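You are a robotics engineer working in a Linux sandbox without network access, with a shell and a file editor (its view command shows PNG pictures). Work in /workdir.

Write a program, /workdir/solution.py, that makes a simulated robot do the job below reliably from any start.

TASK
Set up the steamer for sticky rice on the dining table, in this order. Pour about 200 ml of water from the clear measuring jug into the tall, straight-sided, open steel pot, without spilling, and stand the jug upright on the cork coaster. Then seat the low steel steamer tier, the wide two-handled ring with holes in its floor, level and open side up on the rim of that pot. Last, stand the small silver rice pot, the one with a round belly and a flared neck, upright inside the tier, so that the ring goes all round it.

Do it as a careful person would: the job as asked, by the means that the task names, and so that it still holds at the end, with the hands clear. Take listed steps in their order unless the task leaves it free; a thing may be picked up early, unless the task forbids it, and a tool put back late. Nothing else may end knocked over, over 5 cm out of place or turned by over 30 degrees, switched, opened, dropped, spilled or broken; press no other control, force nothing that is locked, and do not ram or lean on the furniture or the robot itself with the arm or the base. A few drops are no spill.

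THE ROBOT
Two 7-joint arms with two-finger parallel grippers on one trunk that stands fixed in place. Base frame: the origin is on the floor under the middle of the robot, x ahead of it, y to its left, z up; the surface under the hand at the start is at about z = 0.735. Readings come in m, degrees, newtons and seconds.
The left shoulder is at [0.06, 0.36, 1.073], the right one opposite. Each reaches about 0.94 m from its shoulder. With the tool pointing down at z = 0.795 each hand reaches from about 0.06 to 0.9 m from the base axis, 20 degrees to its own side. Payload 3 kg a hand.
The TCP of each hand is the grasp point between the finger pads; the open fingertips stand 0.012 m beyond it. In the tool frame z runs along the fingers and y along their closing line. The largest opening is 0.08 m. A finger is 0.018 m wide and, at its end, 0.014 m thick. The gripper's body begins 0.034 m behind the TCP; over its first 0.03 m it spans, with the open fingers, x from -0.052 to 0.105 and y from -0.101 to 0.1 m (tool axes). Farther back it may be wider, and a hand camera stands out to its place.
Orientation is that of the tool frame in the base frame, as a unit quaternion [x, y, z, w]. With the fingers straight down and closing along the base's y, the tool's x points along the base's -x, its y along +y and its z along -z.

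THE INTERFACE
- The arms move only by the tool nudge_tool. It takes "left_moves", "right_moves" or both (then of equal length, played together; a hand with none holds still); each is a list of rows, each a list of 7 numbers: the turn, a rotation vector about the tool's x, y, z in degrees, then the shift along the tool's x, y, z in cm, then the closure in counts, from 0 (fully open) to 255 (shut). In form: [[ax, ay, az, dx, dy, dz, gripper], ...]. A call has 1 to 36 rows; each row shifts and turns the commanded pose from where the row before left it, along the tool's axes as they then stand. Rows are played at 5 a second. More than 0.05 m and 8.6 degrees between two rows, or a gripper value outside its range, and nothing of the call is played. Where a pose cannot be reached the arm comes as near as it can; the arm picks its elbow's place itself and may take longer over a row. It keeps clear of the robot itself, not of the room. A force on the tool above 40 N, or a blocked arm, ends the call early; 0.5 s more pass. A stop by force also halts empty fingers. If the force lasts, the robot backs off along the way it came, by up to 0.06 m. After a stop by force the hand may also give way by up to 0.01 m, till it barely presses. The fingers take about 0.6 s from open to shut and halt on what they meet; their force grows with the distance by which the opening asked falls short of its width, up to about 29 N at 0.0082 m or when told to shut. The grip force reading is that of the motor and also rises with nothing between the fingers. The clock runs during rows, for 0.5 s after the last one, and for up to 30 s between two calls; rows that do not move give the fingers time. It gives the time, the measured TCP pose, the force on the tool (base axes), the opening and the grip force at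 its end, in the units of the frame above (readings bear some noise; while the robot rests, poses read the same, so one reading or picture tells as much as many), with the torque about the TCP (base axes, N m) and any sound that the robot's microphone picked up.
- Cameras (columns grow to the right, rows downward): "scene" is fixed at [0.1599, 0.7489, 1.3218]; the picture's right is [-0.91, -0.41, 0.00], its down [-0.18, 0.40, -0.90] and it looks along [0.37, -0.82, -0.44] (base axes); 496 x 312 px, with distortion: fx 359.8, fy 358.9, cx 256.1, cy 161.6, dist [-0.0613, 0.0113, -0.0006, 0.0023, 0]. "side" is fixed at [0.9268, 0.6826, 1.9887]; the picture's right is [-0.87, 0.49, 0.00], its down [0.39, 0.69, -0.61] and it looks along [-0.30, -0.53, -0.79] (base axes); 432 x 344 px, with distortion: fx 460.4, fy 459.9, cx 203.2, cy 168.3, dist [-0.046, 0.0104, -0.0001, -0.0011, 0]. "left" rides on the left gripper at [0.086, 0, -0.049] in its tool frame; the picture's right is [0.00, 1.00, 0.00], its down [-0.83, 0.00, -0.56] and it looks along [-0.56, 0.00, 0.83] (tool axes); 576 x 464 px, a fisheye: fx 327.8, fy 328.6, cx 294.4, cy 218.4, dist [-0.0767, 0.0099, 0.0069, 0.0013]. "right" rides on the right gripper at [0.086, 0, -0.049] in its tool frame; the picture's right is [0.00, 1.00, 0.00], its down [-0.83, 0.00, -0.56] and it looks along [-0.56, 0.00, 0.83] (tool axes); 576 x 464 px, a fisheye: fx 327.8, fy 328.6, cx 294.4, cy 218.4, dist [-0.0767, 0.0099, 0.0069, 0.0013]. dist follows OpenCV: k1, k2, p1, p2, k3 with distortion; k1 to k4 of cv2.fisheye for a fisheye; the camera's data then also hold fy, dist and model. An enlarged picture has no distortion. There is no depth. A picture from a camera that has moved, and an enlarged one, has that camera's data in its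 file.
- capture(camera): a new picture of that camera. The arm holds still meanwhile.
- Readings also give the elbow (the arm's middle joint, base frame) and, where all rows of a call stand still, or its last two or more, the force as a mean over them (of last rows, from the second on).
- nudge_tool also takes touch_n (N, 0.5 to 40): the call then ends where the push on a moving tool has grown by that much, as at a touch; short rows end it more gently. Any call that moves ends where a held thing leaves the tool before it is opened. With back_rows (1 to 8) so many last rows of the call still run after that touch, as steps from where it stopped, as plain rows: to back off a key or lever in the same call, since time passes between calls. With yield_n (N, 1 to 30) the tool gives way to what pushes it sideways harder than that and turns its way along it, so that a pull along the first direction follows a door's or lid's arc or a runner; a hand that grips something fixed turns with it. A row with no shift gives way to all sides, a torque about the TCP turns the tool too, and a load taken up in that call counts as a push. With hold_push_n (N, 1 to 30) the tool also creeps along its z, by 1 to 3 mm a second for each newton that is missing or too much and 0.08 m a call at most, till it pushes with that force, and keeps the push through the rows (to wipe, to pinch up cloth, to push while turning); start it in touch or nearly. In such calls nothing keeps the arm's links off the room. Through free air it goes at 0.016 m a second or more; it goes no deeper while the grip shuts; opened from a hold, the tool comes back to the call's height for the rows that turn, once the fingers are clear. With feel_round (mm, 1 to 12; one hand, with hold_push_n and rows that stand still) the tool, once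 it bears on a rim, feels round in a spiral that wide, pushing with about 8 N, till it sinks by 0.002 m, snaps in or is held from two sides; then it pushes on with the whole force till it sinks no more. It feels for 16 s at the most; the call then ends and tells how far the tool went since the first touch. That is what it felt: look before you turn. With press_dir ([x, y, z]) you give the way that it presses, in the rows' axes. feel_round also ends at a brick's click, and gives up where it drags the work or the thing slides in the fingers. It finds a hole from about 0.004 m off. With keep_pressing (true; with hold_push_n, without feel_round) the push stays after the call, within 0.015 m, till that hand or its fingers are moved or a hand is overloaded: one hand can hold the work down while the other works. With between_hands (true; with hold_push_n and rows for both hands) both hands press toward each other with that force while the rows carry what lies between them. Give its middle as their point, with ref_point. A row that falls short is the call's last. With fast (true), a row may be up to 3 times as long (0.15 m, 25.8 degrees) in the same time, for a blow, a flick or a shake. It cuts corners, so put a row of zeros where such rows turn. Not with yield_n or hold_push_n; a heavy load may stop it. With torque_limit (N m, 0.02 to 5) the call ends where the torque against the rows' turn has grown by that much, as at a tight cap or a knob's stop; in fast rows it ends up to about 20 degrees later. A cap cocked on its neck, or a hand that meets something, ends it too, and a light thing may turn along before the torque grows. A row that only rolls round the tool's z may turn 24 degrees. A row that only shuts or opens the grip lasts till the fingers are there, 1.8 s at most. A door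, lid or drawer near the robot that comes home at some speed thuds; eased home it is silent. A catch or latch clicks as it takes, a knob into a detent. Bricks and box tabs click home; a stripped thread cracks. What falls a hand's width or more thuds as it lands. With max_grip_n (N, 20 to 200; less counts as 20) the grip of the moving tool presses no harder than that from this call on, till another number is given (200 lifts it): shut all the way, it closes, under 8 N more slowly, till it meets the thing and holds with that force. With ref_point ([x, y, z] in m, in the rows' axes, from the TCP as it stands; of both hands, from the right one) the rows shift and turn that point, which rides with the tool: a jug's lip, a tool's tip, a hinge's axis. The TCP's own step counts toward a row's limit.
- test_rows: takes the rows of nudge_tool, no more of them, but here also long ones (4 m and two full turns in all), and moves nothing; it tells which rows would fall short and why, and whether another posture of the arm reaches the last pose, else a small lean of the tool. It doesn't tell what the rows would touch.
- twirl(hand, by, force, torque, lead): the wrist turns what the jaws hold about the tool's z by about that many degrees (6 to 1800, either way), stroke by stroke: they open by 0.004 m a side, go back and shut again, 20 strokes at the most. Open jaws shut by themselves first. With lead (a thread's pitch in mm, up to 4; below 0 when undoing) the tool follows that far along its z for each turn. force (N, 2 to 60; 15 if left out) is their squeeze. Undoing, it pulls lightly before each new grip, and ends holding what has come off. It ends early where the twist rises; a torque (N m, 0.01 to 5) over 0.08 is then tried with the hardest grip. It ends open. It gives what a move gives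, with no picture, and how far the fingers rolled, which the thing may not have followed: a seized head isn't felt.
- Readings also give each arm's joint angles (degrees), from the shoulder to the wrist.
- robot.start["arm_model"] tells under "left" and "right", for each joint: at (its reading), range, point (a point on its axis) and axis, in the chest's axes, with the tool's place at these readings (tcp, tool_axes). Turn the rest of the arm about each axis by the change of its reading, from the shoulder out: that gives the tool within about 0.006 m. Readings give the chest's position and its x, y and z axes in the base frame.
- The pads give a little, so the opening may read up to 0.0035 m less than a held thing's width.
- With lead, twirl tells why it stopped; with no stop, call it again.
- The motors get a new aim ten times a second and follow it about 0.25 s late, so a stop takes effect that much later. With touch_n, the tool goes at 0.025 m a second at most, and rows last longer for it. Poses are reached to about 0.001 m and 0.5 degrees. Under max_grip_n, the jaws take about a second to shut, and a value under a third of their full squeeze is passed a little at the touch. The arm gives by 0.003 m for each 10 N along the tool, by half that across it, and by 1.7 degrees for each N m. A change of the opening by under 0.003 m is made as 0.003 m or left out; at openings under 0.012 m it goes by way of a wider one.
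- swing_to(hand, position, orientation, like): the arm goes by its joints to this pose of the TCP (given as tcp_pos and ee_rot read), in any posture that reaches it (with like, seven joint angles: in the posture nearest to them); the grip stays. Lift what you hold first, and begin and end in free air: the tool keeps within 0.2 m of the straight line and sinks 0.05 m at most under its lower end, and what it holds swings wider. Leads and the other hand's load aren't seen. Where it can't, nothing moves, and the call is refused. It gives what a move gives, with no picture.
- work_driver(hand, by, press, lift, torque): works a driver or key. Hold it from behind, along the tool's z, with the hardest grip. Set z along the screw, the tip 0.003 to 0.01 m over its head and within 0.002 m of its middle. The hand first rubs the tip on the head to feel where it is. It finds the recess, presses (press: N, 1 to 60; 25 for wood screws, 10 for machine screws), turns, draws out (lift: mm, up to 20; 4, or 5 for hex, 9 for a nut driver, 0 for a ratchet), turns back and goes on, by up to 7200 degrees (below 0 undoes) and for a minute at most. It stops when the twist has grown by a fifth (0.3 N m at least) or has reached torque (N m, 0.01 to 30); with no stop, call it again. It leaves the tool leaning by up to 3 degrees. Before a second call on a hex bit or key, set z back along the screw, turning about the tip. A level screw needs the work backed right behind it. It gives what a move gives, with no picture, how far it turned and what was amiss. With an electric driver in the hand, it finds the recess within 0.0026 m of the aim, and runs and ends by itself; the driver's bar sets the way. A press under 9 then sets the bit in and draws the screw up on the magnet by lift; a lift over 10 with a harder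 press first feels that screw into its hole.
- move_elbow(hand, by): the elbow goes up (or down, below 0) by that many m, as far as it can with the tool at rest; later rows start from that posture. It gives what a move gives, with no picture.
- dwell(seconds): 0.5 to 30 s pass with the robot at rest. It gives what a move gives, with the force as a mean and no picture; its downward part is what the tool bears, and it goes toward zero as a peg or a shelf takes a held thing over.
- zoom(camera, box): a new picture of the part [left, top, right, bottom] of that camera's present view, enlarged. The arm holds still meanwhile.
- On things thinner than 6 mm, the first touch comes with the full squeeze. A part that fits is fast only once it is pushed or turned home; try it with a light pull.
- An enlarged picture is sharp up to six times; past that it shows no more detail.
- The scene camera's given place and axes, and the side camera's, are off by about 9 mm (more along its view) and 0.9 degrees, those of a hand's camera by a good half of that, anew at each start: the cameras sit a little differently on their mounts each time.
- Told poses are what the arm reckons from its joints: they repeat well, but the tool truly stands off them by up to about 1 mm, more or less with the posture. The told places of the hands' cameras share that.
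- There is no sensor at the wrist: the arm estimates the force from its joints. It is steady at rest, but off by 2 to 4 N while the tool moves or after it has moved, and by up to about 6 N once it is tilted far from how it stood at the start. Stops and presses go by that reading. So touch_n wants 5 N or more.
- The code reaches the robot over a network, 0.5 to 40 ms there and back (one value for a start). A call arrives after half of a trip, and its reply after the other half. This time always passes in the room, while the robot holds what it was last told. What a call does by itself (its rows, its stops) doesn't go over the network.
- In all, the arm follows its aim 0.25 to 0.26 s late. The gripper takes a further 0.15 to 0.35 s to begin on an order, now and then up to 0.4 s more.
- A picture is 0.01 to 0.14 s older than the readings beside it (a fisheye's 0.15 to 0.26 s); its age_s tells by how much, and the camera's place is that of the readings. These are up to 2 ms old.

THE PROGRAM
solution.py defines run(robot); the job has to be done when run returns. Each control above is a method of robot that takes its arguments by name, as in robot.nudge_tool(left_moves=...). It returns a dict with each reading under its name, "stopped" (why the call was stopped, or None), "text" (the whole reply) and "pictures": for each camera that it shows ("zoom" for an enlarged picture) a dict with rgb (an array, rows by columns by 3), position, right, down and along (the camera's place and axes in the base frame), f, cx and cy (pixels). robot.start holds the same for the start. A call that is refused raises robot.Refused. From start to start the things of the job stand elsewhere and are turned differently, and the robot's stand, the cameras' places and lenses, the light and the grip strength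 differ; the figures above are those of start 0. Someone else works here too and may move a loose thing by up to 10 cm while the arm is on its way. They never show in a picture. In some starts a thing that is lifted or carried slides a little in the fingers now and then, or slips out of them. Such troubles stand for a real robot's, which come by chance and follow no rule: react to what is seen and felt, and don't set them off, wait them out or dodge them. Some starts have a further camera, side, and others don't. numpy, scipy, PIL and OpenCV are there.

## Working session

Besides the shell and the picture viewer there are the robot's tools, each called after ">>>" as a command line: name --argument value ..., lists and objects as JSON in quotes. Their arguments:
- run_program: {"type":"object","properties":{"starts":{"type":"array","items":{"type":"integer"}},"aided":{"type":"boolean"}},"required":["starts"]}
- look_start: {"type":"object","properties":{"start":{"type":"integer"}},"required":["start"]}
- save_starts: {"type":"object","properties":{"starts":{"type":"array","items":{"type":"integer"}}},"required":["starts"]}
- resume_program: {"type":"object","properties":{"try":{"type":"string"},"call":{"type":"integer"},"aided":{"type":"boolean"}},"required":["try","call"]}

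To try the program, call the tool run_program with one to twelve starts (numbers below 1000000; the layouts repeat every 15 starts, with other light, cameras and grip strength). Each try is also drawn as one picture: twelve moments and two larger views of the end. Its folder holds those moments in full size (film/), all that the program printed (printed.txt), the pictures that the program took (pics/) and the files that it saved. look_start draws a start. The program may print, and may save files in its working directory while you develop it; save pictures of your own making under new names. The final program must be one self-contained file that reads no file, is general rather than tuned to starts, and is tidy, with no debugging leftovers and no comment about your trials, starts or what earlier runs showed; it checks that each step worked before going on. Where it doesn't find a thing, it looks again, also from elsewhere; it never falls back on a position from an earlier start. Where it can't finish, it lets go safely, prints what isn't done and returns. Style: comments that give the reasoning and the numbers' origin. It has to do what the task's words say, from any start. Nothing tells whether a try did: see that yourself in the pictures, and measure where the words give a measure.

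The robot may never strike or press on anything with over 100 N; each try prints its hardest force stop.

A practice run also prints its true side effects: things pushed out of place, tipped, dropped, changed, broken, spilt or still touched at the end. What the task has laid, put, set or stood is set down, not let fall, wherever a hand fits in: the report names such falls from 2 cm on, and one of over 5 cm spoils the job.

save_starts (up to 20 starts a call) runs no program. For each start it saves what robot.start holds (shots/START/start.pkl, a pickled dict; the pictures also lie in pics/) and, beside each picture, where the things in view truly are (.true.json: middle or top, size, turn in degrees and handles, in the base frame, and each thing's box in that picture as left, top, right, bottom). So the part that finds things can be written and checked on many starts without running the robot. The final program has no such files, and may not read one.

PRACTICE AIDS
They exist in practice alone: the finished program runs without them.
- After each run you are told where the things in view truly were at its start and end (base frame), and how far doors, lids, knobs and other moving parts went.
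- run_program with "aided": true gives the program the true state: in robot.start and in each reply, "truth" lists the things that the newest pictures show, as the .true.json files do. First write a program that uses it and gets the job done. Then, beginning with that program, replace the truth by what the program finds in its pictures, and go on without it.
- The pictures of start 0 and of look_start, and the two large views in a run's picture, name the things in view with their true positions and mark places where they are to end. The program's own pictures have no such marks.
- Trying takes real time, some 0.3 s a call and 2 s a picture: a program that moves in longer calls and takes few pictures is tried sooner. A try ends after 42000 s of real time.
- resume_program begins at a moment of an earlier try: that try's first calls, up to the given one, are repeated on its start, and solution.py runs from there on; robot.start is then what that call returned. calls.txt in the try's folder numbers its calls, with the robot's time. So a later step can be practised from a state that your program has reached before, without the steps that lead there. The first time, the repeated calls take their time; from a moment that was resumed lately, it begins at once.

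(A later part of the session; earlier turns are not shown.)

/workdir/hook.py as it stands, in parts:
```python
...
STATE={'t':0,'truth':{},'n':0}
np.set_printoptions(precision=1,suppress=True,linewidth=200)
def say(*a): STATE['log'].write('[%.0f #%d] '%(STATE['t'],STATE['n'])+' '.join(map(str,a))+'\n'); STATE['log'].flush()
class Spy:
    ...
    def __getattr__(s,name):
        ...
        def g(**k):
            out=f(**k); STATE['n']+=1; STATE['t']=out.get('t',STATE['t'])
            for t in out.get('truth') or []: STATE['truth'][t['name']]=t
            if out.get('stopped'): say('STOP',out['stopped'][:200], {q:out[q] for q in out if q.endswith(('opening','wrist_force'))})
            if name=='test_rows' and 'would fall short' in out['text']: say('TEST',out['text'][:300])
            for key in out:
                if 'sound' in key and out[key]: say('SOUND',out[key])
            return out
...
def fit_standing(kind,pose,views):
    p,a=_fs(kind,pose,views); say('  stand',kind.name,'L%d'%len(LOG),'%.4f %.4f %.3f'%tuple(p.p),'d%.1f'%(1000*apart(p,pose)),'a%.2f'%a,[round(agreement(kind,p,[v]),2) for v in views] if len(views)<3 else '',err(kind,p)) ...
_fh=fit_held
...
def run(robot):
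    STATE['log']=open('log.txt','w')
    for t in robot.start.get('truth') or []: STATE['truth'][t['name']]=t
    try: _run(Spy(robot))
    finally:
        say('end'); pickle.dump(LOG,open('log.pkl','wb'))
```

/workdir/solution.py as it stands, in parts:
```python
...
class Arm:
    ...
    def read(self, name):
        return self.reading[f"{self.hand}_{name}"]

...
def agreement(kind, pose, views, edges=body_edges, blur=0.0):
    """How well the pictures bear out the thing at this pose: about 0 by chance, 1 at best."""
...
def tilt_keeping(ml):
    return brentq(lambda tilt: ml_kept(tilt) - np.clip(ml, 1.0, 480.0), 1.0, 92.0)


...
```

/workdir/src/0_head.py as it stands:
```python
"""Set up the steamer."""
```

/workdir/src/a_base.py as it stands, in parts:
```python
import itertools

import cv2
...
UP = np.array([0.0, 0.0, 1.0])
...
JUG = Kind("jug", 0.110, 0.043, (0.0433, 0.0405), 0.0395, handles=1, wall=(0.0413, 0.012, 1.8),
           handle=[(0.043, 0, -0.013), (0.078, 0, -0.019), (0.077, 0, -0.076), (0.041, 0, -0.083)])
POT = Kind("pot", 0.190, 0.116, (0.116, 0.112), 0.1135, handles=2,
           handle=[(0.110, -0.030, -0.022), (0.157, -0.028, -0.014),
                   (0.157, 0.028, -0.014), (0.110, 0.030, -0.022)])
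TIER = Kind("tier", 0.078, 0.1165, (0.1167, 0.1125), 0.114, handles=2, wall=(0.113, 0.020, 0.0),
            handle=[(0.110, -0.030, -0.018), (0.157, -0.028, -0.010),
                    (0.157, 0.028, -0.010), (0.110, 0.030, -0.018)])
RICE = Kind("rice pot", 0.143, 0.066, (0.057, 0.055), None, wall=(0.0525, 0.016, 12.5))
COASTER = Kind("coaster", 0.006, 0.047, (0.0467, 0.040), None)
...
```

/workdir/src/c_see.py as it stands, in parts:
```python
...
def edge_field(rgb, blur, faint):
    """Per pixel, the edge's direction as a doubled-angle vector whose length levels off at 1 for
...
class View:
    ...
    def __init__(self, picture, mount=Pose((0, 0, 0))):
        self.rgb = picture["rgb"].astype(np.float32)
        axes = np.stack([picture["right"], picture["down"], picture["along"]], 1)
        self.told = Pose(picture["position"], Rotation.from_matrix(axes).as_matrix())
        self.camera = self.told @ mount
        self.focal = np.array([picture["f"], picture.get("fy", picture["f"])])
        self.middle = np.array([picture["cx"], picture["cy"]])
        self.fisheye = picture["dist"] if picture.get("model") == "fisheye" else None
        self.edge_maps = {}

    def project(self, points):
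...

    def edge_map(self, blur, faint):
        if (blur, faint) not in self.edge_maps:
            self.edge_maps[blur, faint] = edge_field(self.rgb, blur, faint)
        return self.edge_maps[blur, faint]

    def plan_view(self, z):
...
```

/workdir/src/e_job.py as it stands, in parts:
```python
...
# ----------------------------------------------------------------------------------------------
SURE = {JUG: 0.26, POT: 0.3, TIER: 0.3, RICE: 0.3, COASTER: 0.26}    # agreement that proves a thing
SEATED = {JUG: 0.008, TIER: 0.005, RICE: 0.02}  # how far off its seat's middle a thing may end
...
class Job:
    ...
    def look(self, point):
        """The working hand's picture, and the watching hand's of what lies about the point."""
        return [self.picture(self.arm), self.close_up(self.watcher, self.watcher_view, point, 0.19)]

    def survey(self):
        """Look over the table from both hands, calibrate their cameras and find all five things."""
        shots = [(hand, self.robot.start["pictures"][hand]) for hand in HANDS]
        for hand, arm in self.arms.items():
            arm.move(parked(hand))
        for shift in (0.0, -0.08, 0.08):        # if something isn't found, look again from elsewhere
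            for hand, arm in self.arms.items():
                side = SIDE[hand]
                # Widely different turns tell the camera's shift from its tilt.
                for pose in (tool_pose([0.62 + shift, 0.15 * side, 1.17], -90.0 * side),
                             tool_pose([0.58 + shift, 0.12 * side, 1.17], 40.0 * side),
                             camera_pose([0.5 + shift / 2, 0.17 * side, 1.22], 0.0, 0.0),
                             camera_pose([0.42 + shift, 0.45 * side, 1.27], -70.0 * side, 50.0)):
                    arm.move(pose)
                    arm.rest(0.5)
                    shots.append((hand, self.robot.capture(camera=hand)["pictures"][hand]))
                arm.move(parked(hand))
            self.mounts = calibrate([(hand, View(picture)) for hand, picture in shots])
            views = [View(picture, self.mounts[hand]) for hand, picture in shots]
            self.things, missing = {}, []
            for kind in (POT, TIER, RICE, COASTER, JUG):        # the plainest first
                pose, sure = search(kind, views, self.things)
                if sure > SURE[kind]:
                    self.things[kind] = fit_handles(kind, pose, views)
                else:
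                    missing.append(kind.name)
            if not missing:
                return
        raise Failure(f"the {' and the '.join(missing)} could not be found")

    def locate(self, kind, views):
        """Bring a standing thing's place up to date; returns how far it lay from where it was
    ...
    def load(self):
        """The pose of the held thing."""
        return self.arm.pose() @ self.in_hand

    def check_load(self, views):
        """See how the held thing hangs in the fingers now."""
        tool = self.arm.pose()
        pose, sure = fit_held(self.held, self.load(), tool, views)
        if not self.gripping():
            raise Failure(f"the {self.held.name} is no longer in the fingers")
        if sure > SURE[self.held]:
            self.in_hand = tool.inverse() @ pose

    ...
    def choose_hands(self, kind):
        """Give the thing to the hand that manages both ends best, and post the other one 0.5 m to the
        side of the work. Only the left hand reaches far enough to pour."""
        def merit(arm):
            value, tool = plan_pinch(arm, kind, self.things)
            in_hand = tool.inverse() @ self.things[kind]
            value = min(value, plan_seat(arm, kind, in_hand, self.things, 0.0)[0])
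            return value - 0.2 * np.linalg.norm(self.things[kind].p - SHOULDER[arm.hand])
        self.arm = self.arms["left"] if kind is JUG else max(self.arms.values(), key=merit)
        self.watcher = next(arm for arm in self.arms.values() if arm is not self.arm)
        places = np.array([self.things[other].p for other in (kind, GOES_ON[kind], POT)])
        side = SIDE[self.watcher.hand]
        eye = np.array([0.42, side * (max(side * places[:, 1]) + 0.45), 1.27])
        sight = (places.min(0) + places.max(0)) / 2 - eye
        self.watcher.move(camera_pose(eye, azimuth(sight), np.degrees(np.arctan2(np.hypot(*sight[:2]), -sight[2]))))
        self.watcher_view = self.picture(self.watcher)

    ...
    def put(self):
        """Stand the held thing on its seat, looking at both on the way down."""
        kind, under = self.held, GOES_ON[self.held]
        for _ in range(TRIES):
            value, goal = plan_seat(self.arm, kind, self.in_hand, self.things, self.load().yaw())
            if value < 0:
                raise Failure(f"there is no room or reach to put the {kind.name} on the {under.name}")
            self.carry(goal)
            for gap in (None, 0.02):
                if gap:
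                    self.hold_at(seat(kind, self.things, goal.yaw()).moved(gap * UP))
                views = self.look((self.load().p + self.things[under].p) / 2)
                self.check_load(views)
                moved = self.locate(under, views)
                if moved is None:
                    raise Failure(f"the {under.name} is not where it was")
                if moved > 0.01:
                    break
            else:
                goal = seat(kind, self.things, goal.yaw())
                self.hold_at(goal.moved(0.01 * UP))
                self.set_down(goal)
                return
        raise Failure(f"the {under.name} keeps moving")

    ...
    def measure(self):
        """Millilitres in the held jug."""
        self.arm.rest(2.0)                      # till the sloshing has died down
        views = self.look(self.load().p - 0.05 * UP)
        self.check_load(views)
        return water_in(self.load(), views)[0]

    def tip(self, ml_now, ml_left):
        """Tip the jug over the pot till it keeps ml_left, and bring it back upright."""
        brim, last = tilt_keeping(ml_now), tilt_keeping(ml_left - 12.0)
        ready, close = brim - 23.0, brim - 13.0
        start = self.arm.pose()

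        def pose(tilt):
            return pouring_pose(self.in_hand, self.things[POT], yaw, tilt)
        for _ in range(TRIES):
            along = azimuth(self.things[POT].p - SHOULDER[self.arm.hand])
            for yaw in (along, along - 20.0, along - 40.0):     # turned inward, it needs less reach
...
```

View /workdir/v/m.png

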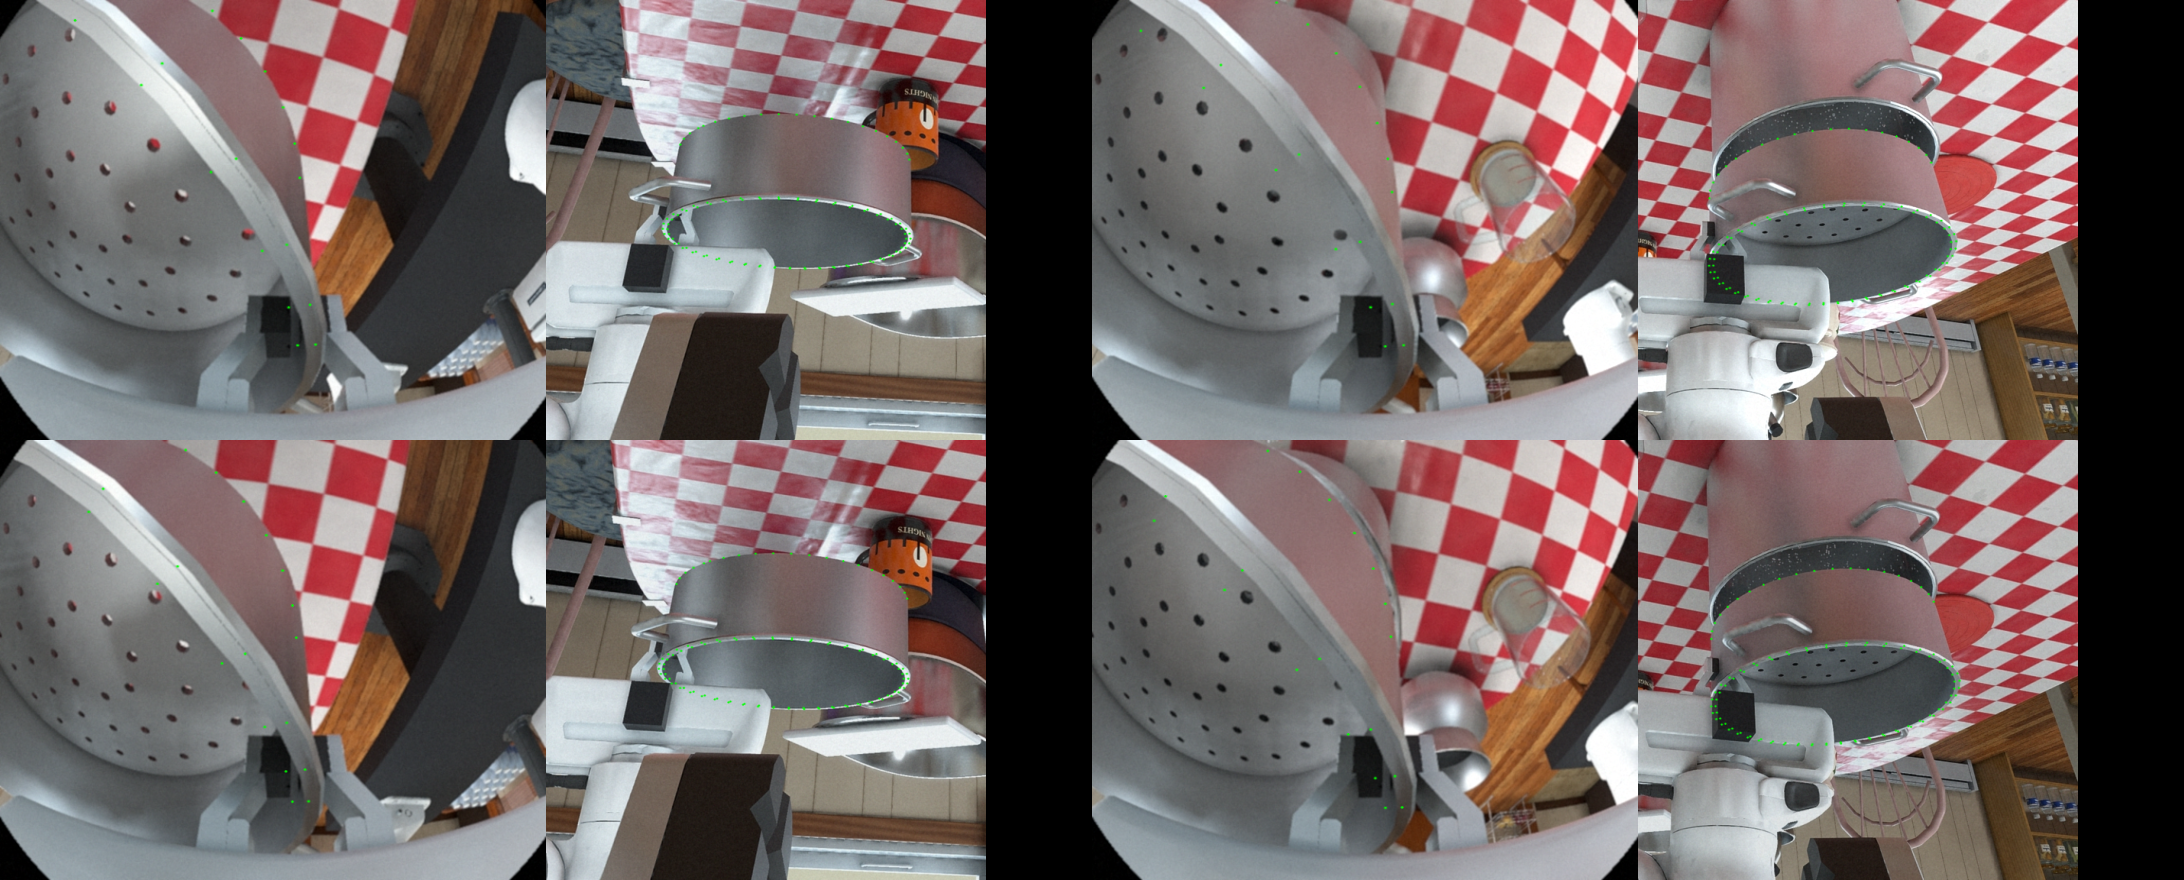

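```bash
cd /workdir; python - <<'E'
s=open('src/c_see.py').read()
s=s.replace('''        self.edge_maps = {}
''','')
s=s.replace('''    def edge_map(self, blur, faint):
        if (blur, faint) not in self.edge_maps:
            self.edge_maps[blur, faint] = edge_field(self.rgb, blur, faint)
        return self.edge_maps[blur, faint]
''','''    @functools.lru_cache(maxsize=28)
    def edge_map(self, blur, faint):
        return edge_field(self.rgb, blur, faint)
''')
open('src/c_see.py','w').write(s)
s=open('src/a_base.py').read()
s=s.replace("import itertools\n","import functools\nimport itertools\n")
open('src/a_base.py','w').write(s)
s=open('src/e_job.py').read()
s=s.replace("SURE = {JUG: 0.26, POT: 0.3, TIER: 0.3, RICE: 0.3, COASTER: 0.26}    # agreement that proves a thing","SURE = 0.25                                     # agreement that proves a thing; chance gives up to 0.2")
s=s.replace("SURE[kind]","SURE").replace("SURE[self.held]","SURE")
s=s.replace("if sure < SURE + 0.1:  ","if sure < SURE + 0.05: ")
s=s.replace("""        sight = (places.min(0) + places.max(0)) / 2 - eye
""","""        # Aimed at the carrying height, so that its own fingers hide nothing.
        sight = np.append((places.min(0) + places.max(0))[:2] / 2, 1.0) - eye
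""")
s=s.replace("""                views = self.look((self.load().p + self.things[under].p) / 2)
                self.check_load(views)
                moved = self.locate(under, views)
""","""                views = self.look((self.load().p + self.things[under].p) / 2 - 0.05 * UP)
                self.check_load(views)
                moved = self.locate(under, views if kind is JUG else views[1:])     # steel blocks the hand's view
""")
s=s.replace("tilt_keeping(ml_left - 12.0)","tilt_keeping(ml_left - 4.0)")
open('src/e_job.py','w').write(s)
s=open('hook.py').read()
s=s.replace("def say(*a): STATE['log'].write('[%.0f #%d] '%(STATE['t'],STATE['n'])","T0=_time.time()\nclass Abort(Exception): pass\ndef say(*a): STATE['log'].write('[%.0f #%d r%.0f] '%(STATE['t'],STATE['n'],_time.time()-T0)")
s=s.replace("""            out=f(**k); STATE['n']+=1; STATE['t']=out.get('t',STATE['t'])
""","""            if _time.time()-T0>GUARD: raise Abort('real time guard')
            r0=_time.time(); t0=STATE['t']; out=f(**k); STATE['n']+=1; STATE['t']=out.get('t',STATE['t'])
            STATE['calls'].write('%d %s %s t=%.1f dt=%.1f real=%.1f\\n'%(STATE['n'],name,list(k)[0],STATE['t'],STATE['t']-t0,_time.time()-r0)); STATE['calls'].flush()
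""")
s=s.replace("    STATE['log']=open('log.txt','w')\n","    STATE['log']=open('log.txt','w'); STATE['calls']=open('timing.txt','w')\n")
s=s.replace("""    finally:
        say('end');""","""    except Abort as e: print('dev abort:',e)
    finally:
        import resource; say('end',resource.getrusage(0).ru_maxrss//1024,'MB');""")
s=s.replace("[round(agreement(kind,p,[v]),2) for v in views]","[round(float(agreement(kind,p,[v])),2) for v in views]")
s+='''if MODE=='dry':
    def _pour(s): s.first_ml=s.measure()
    Job.pour=_pour
if MODE=='pouronly':
    _p=Job.pour
    def _pour(s):
        _p(s); raise Abort('poured %.0f of %.0f'%(s.poured_ml,s.first_ml))
    Job.pour=_pour
'''
open('hook.py','w').write(s)
E
cat > build.sh <<'E'
#!/bin/bash
# build.sh [mode guard_seconds]
cd /workdir
cat src/0_head.py src/[a-e]_*.py > solution.py
if [ -n "$1" ]; then printf '\nMODE="%s"; GUARD=%s\n' $1 $2 >> solution.py; cat hook.py >> solution.py; fi
python -c "import solution"; wc -l solution.py
E
./build.sh dry 1800; df -h /workdir | tail -1
```

```text
1107 solution.py
/dev/vda        252G  2.0G   80G   3% /
```

>>> run_program --starts '[1,2,5,7,9,10,22]' --aided true

```text
start 1: the program ran to its end; ended at 287 s after 185 calls; force stops 0; side effects: none; picture: runs/011_start1/film.png
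truly, at the start (base frame, m): measuring jug middle [0.527, 0.082, 0.79], turned 95.0 degrees; steamer pot middle [0.74, 0.13, 0.83], turned 90.0 degrees; cork coaster middle [0.395, 0.114, 0.738], turned -3.0 degrees; steamer tier middle [0.516, -0.241, 0.774], turned 8.0 degrees; sticky rice pot middle [0.504, 0.284, 0.806], turned -112.0 degrees
truly, at the end (base frame, m): measuring jug middle [0.404, 0.132, 0.796], turned 68.0 degrees; steamer pot middle [0.74, 0.13, 0.83], turned 90.0 degrees; cork coaster middle [0.395, 0.114, 0.738], turned -3.0 degrees; steamer tier middle [0.741, 0.13, 0.964], turned -96.0 degrees; sticky rice pot middle [0.744, 0.136, 1.001], turned -109.0 degrees
Starting the step anew: the right arm did not get there (stopped in row 9 (right hand): the held thing left the tool; the commanded pose is now the measured one).
Done; about 0 ml were poured.

start 2: the program ran to its end; ended at 297 s after 189 calls; force stops 0; side effects: none; picture: runs/011_start2/film.png
truly, at the start (base frame, m): measuring jug middle [0.5, 0.09, 0.79], turned 90.0 degrees; steamer pot middle [0.717, 0.199, 0.83], turned -95.0 degrees; cork coaster middle [0.46, 0.19, 0.738], turned 90.0 degrees; steamer tier middle [0.427, -0.199, 0.774], turned 73.0 degrees; sticky rice pot middle [0.489, 0.333, 0.806], turned 177.0 degrees
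truly, at the end (base frame, m): measuring jug middle [0.463, 0.17, 0.796], turned -81.0 degrees; steamer pot middle [0.717, 0.199, 0.83], turned -95.0 degrees; cork coaster middle [0.46, 0.19, 0.738], turned 90.0 degrees; steamer tier middle [0.427, -0.199, 0.774], turned 73.0 degrees; sticky rice pot middle [0.489, 0.333, 0.806], turned 177.0 degrees; plastic box lid middle [0.725, -0.575, 0.988], turned 130.0 degrees
Starting the step anew: the right arm did not get there (out of reach).
Starting the step anew: the right arm did not get there (out of reach).
Starting the step anew: the right arm did not get there (out of reach).
Starting the step anew: the right arm did not get there (out of reach).
Starting the step anew: the right arm did not get there (out of reach).
Stopped: the right arm did not get there (out of reach). Not done: seat the tier on the pot; stand the rice pot in the tier.

start 5: the program ran to its end; ended at 255 s after 156 calls; force stops 0; side effects: none; picture: runs/011_start5/film.png
truly, at the start (base frame, m): measuring jug middle [0.418, -0.07, 0.79], turned -134.0 degrees; steamer pot middle [0.74, 0.08, 0.83], turned 90.0 degrees; cork coaster middle [0.46, 0.09, 0.738], turned 90.0 degrees; steamer tier middle [0.431, -0.404, 0.774], turned 99.0 degrees; sticky rice pot middle [0.509, 0.247, 0.806], turned 108.0 degrees
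truly, at the end (base frame, m): measuring jug middle [0.443, 0.081, 0.796], turned -158.0 degrees; steamer pot middle [0.74, 0.08, 0.83], turned 90.0 degrees; cork coaster middle [0.46, 0.09, 0.738], turned 90.0 degrees; steamer tier middle [0.742, 0.082, 0.964], turned 91.0 degrees; sticky rice pot middle [0.744, 0.085, 1.001], turned 112.0 degrees
Done; about 0 ml were poured.

start 7: the program ran to its end; ended at 297 s after 189 calls; force stops 0; side effects: none; picture: runs/011_start7/film.png
truly, at the start (base frame, m): measuring jug middle [0.55, -0.01, 0.79], turned 90.0 degrees; steamer pot middle [0.79, 0.08, 0.83], turned 90.0 degrees; cork coaster middle [0.51, 0.09, 0.738], turned 90.0 degrees; steamer tier middle [0.454, -0.379, 0.774], turned 86.0 degrees; sticky rice pot middle [0.541, 0.228, 0.806], turned -14.0 degrees
truly, at the end (base frame, m): measuring jug middle [0.528, 0.091, 0.796], turned -5.0 degrees; steamer pot middle [0.79, 0.08, 0.83], turned 90.0 degrees; cork coaster middle [0.51, 0.09, 0.738], turned 90.0 degrees; steamer tier middle [0.454, -0.379, 0.774], turned 86.0 degrees; sticky rice pot middle [0.541, 0.228, 0.806], turned -14.0 degrees
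Starting the step anew: the right arm did not get there (out of reach).
Starting the step anew: the right arm did not get there (out of reach).
Starting the step anew: the right arm did not get there (out of reach).
Starting the step anew: the right arm did not get there (out of reach).
Starting the step anew: the right arm did not get there (out of reach).
Stopped: the right arm did not get there (out of reach). Not done: seat the tier on the pot; stand the rice pot in the tier.

start 9: the program ran to its end; ended at 328 s after 204 calls; force stops 0; side effects: none; picture: runs/011_start9/film.png
truly, at the start (base frame, m): measuring jug middle [0.55, 0.04, 0.79], turned 90.0 degrees; steamer pot middle [0.79, 0.13, 0.83], turned 90.0 degrees; cork coaster middle [0.51, 0.14, 0.738], turned 90.0 degrees; steamer tier middle [0.605, -0.203, 0.774], turned -164.0 degrees; sticky rice pot middle [0.53, 0.275, 0.806], turned 93.0 degrees
truly, at the end (base frame, m): measuring jug middle [0.512, 0.122, 0.796], turned -87.0 degrees; steamer pot middle [0.79, 0.13, 0.83], turned 90.0 degrees; cork coaster middle [0.51, 0.14, 0.738], turned 90.0 degrees; steamer tier middle [0.792, 0.134, 0.964], turned -170.0 degrees; sticky rice pot middle [0.793, 0.137, 1.001], turned 95.0 degrees
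Starting the step anew: the coaster is not where it was.
Done; about 0 ml were poured.

start 10: the program ran to its end; ended at 461 s after 286 calls; force stops 0; side effects: none; picture: runs/011_start10/film.png
truly, at the start (base frame, m): measuring jug middle [0.522, 0.075, 0.79], turned -68.0 degrees; steamer pot middle [0.74, 0.13, 0.83], turned 90.0 degrees; cork coaster middle [0.392, -0.012, 0.738], turned -98.0 degrees; steamer tier middle [0.426, -0.234, 0.774], turned -3.0 degrees; sticky rice pot middle [0.535, 0.291, 0.806], turned 7.0 degrees; plastic box lid middle [0.725, -0.625, 0.988], turned 130.0 degrees
truly, at the end (base frame, m): measuring jug middle [0.41, -0.022, 0.796], turned -39.0 degrees; steamer pot middle [0.74, 0.13, 0.83], turned 90.0 degrees; cork coaster middle [0.392, -0.012, 0.738], turned -98.0 degrees; steamer tier middle [0.426, -0.234, 0.774], turned -3.0 degrees; sticky rice pot middle [0.535, 0.291, 0.806], turned 7.0 degrees; plastic box lid middle [0.725, -0.625, 0.988], turned 130.0 degrees
Starting the step anew: the coaster is not where it was.
Starting the step anew: the jug has moved.
Starting the step anew: the jug has moved.
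Starting the step anew: the right arm did not get there (out of reach).
Starting the step anew: the right arm did not get there (out of reach).
Starting the step anew: the right arm did not get there (out of reach).
Starting the step anew: the right arm did not get there (out of reach).
Starting the step anew: the right arm did not get there (out of reach).
Stopped: the right arm did not get there (out of reach). Not done: seat the tier on the pot; stand the rice pot in the tier.

start 22: the program ran to its end; ended at 366 s after 235 calls; force stops 0; side effects: none; picture: runs/011_start22/film.png
truly, at the start (base frame, m): measuring jug middle [0.55, -0.01, 0.79], turned 90.0 degrees; steamer pot middle [0.79, 0.08, 0.83], turned 90.0 degrees; cork coaster middle [0.51, 0.09, 0.738], turned 90.0 degrees; steamer tier middle [0.454, -0.379, 0.774], turned 86.0 degrees; sticky rice pot middle [0.541, 0.228, 0.806], turned -14.0 degrees
truly, at the end (base frame, m): measuring jug middle [0.509, 0.07, 0.796], turned -89.0 degrees; steamer pot middle [0.79, 0.08, 0.83], turned 90.0 degrees; cork coaster middle [0.51, 0.09, 0.738], turned 90.0 degrees; steamer tier middle [0.454, -0.379, 0.774], turned 86.0 degrees; sticky rice pot middle [0.541, 0.228, 0.806], turned -14.0 degrees
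Starting the step anew: the coaster is not where it was.
Starting the step anew: the right arm did not get there (out of reach).
Starting the step anew: the right arm did not get there (out of reach).
Starting the step anew: the right arm did not get there (out of reach).
Starting the step anew: the right arm did not get there (out of reach).
Starting the step anew: the right arm did not get there (out of reach).
Stopped: the right arm did not get there (out of reach). Not done: seat the tier on the pot; stand the rice pot in the tier.
```

```bash
cd /workdir; cut -c1-190 runs/011_start1/log.txt | sed -n '9,200p'; for s in 2 7; do grep -m2 -B3 'FAIL' runs/011_start$s/log.txt | cut -c1-200; done
```

```text
[74 #31 r163] take jug left 
[80 #36 r175]   stand jug L8 0.5309 0.0618 0.845 d1.0 a0.51 [0.55, 0.48] err [ -2.9 -41.1   0. ] yaw +157 tilt 0/0.0
[80 #37 r176]   handles jug 96 err [ 1.6  1.7 -0. ] yaw +1 tilt 0/0.0
[87 #42 r192]   stand jug L10 0.5313 0.0634 0.845 d1.6 a0.36 [0.33, 0.4] err [ 2.   3.3 -0. ] yaw +1 tilt 0/0.0
[92 #46 r202]   stand jug L11 0.5299 0.0614 0.845 d2.4 a0.38 [0.45, 0.34] err [ 0.6  1.3 -0. ] yaw +1 tilt 0/0.0
[100 #52 r228]   held jug L12 a0.48 [0.55, 0.44] axis [-1.9  2. ] r 42.1 depth 12.8 x 1.3 open 0.0055 err [2.5 2.3 2. ] yaw -2 tilt 0/1.9
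[104 #56 r242]   held jug L13 a0.50 [0.56, 0.48] axis [-1.2  2.2] r 42.6 depth 11.9 x 0.5 open 0.0055 err [2.4 2.2 0.9] yaw -1 tilt 0/1.3
[104 #56 r242]   water L14 263 ml a0.40 ['248 0.37', '264 0.48']
[104 #56 r242] put left 
[108 #60 r257]   held jug L15 a0.59 [0.51, 0.65] axis [-0.1  1.7] r 41.7 depth 11.6 x 1.4 open 0.0055 err [1.4 0.7 0.3] yaw -3 tilt 1/1.4
[108 #60 r258]   stand coaster L16 0.3962 0.1139 0.741 d2.1 a0.66 [0.59, 0.73] err [ 1.2 -0.1  0. ] yaw +0 tilt 0/0.0
[114 #64 r279]   held jug L17 a0.48 [0.62, 0.41] axis [-0.1  2.2] r 41.1 depth 11.8 x 2.6 open 0.0051 err [0.  1.7 0.6] yaw -2 tilt 1/0.7
[114 #64 r279]   stand coaster L18 0.3951 0.1144 0.741 d1.2 a0.36 [0.32, 0.4] err [0.1 0.4 0. ] yaw +0 tilt 0/0.0
[116 #65 r284] set_down  left 
[118 #66 r290] STOP stopped in row 7 (left hand): the force on the tool changed by as much as was asked; the commanded pose now lies on the row's line, as far along as the tool got {'left_wr
[118 #66 r290] release left z 0.8517
[122 #68 r297] is_seated jug left 
[127 #72 r308]   stand jug L19 0.3948 0.1157 0.851 d1.0 a0.51 [0.59, 0.45] err [-0.3  3.8  0. ] yaw -2 tilt 0/0.0
[127 #73 r310]   handles jug 66 err [-0.3  3.8 -0. ] yaw -2 tilt 0/0.0
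[136 #77 r325] take tier right 
[142 #82 r338]   stand tier L21 0.5166 -0.2408 0.813 d0.7 a0.68 [0.63, 0.72] err [ 0.6  0.2 -0. ] yaw +0 tilt 0/0.0
[142 #83 r339]   handles tier 8 err [ 0.6  0.2 -0. ] yaw +0 tilt 0/0.0
[151 #88 r356]   stand tier L23 0.5163 -0.2417 0.813 d1.0 a0.63 [0.56, 0.66] err [ 0.3 -0.7 -0. ] yaw +0 tilt 0/0.0
[155 #92 r365]   stand tier L24 0.5167 -0.2418 0.813 d0.4 a0.44 [0.2, 0.52] err [ 0.7 -0.8 -0. ] yaw +0 tilt 0/0.0
[161 #95 r381] STOP stopped in row 9 (right hand): the held thing left the tool; the commanded pose is now the measured one {'left_wrist_force': [1.2, -1.2, 1.3], 'left_opening': 0.0421, 'ri
[161 #95 r381] FAIL in take the right arm did not get there (stopped in row 9 (right hand): the held thing left the tool; the commanded pose is now the measured one)
[161 #95 r381] recover right 
[161 #95 r381] release right z 0.9398
[177 #105 r435]   stand pot L25 0.7406 0.1298 0.925 d0.8 a0.66 [0.68, 0.64] err [ 0.6 -0.2  0. ] yaw +2 tilt 0/0.0
[177 #106 r436]   handles pot 88 err [ 0.6 -0.2  0. ] yaw -2 tilt 0/0.0
[177 #106 r436] take tier right 
[182 #111 r457]   stand tier L27 0.5202 -0.2352 0.813 d7.5 a0.14 [0.17, 0.11] err [ 11.2 -29.2  -0. ] yaw -87 tilt 0/0.0
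[182 #111 r457]   stand tier L28 0.5098 -0.2056 0.813 d1.7 a0.63 [0.56, 0.69] err [ 0.8  0.4 -0. ] yaw +85 tilt 0/0.0
[182 #112 r459]   handles tier 94 err [ 0.8  0.4 -0. ] yaw -1 tilt 0/0.0
[190 #117 r487]   stand tier L30 0.5101 -0.2065 0.813 d0.9 a0.58 [0.24, 0.7] err [ 1.1 -0.5 -0. ] yaw -1 tilt 0/0.0
[194 #121 r504]   stand tier L31 0.5102 -0.2060 0.813 d0.5 a0.44 [0.13, 0.55] err [ 1.2 -0.  -0. ] yaw -1 tilt 0/0.0
[203 #127 r530]   held tier L32 a0.56 [0.16, 0.7] axis [0.1 1.6] r 112.7 depth 19.5 x 18.2 open 0.0027 err [ 1.4 -1.6 -0. ] yaw -1 tilt 1/0.6
[203 #127 r530] put right 
[210 #131 r552]   held tier L33 a0.47 [0.27, 0.54] axis [-0.1  1.6] r 111.4 depth 19.8 x 16.8 open 0.0027 err [-0.5 -0.3  0. ] yaw +0 tilt 0/0.4
[210 #131 r552]   stand pot L34 0.7407 0.1295 0.925 d0.2 a0.38 [0.38] err [ 0.7 -0.5  0. ] yaw -2 tilt 0/0.0
[213 #135 r562]   held tier L35 a0.46 [0.26, 0.52] axis [-0.2  1.5] r 111.1 depth 19.8 x 16.5 open 0.0027 err [-0.4  0.6  0.5] yaw +0 tilt 0/0.2
[213 #135 r562]   stand pot L36 0.7407 0.1297 0.925 d0.2 a0.33 [0.33] err [ 0.7 -0.3  0. ] yaw -2 tilt 0/0.0
[214 #136 r567] set_down  right 
[217 #137 r574] STOP stopped in row 10 (right hand): the force on the tool changed by as much as was asked; the commanded pose now lies on the row's line, as far along as the tool got {'left
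[217 #137 r574] release right z 1.0036
[221 #139 r581] is_seated tier right 
[226 #143 r590]   stand tier L37 0.7421 0.1291 1.003 d2.2 a0.72 [0.69, 0.76] err [ 1.1 -0.9  0. ] yaw +1 tilt 0/0.0
[226 #144 r592]   handles tier 86 err [ 1.1 -0.9  0. ] yaw +2 tilt 0/0.0
[234 #148 r606] take rice pot left 
[240 #153 r618]   stand rice pot L39 0.5041 0.2845 0.878 d0.6 a0.63 [0.56, 0.7] err [0.1 0.5 0.5] yaw +0 tilt 0/0.0
[248 #158 r633]   stand rice pot L40 0.5033 0.2838 0.878 d1.0 a0.47 [0.36, 0.59] err [-0.7 -0.2  0.5] yaw +0 tilt 0/0.0
[253 #162 r642]   stand rice pot L41 0.5034 0.2837 0.878 d0.1 a0.36 [0.36, 0.37] err [-0.6 -0.3  0.5] yaw +0 tilt 0/0.0
[262 #168 r668]   held rice pot L42 a0.58 [0.66, 0.55] axis [ -0.4 -14.4] r 50.2 depth 17.2 x -1.9 open 0.0055 err [ 0.4 -3.7  0.8] yaw +0 tilt 1/1.6
[262 #168 r668] put left 
[268 #172 r684]   held rice pot L43 a0.55 [0.66, 0.5] axis [  0.1 -15. ] r 48.8 depth 17.9 x -1.3 open 0.0055 err [-1.3 -2.9  1.4] yaw +0 tilt 1/0.5
[268 #172 r684]   stand tier L44 0.7414 0.1309 1.003 d1.9 a0.65 [0.65] err [0.4 0.9 0. ] yaw +2 tilt 0/0.0
[272 #176 r696]   held rice pot L45 a0.48 [0.7, 0.38] axis [ -0.6 -14.8] r 48.6 depth 17.9 x -1.1 open 0.0055 err [-1.4 -3.2  1. ] yaw +0 tilt 0/0.8
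[272 #176 r696]   stand tier L46 0.7415 0.1308 1.003 d0.1 a0.63 [0.63] err [0.5 0.8 0. ] yaw +2 tilt 0/0.0
[274 #177 r701] set_down  left 
[276 #178 r706] STOP stopped in row 8 (left hand): the force on the tool changed by as much as was asked; the commanded pose now lies on the row's line, as far along as the tool got {'left_w
[276 #178 r706] release left z 1.0749
[280 #180 r713] is_seated rice pot left 
[284 #184 r723]   stand rice pot L47 0.7447 0.1370 1.072 d6.5 a0.62 [0.57, 0.66] err [ 0.7  1.  -0.5] yaw +0 tilt 0/0.0
[287 #185 r728] end 316 MB
[150 #82 r374]   stand tier L22 0.4277 -0.1979 0.813 d0.8 a0.68 [0.56, 0.77] err [ 0.7  1.1 -0. ] yaw -1 tilt 0/0.0
[150 #83 r376]   handles tier 72 err [ 0.7  1.1 -0. ] yaw -1 tilt 0/0.0
[157 #88 r391]   stand tier L24 0.4261 -0.1989 0.813 d1.9 a0.62 [0.58, 0.64] err [-0.9  0.1 -0. ] yaw -1 tilt 0/0.0
[161 #90 r397] FAIL in take the right arm did not get there (out of reach)
--
[182 #106 r439]   stand tier L27 0.4278 -0.1978 0.813 d2.1 a0.67 [0.55, 0.76] err [ 0.8  1.2 -0. ] yaw -1 tilt 0/0.0
[182 #107 r440]   handles tier 72 err [ 0.8  1.2 -0. ] yaw -1 tilt 0/0.0
[190 #112 r454]   stand tier L29 0.4263 -0.1987 0.813 d1.9 a0.62 [0.55, 0.65] err [-0.7  0.3 -0. ] yaw -1 tilt 0/0.0
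[193 #114 r460] FAIL in take the right arm did not get there (out of reach)
[150 #82 r354]   stand tier L21 0.4561 -0.3848 0.813 d7.4 a0.53 [0.31, 0.71] err [ 2.1 -5.8 -0. ] yaw +0 tilt 0/0.0
[150 #83 r355]   handles tier 88 err [ 2.1 -5.8 -0. ] yaw +2 tilt 0/0.0
[158 #88 r370]   stand tier L23 0.4561 -0.3849 0.813 d0.1 a0.58 [0.13, 0.73] err [ 2.1 -5.9 -0. ] yaw +2 tilt 0/0.0
[162 #90 r376] FAIL in take the right arm did not get there (out of reach)
--
[182 #106 r416]   stand tier L26 0.4555 -0.3840 0.813 d1.1 a0.57 [0.37, 0.74] err [ 1.5 -5.  -0. ] yaw +2 tilt 0/0.0
[182 #107 r417]   handles tier 88 err [ 1.5 -5.  -0. ] yaw +2 tilt 0/0.0
[190 #112 r431]   stand tier L28 0.4556 -0.3848 0.813 d0.8 a0.56 [0.12, 0.72] err [ 1.6 -5.8 -0. ] yaw +2 tilt 0/0.0
[194 #114 r437] FAIL in take the right arm did not get there (out of reach)
```

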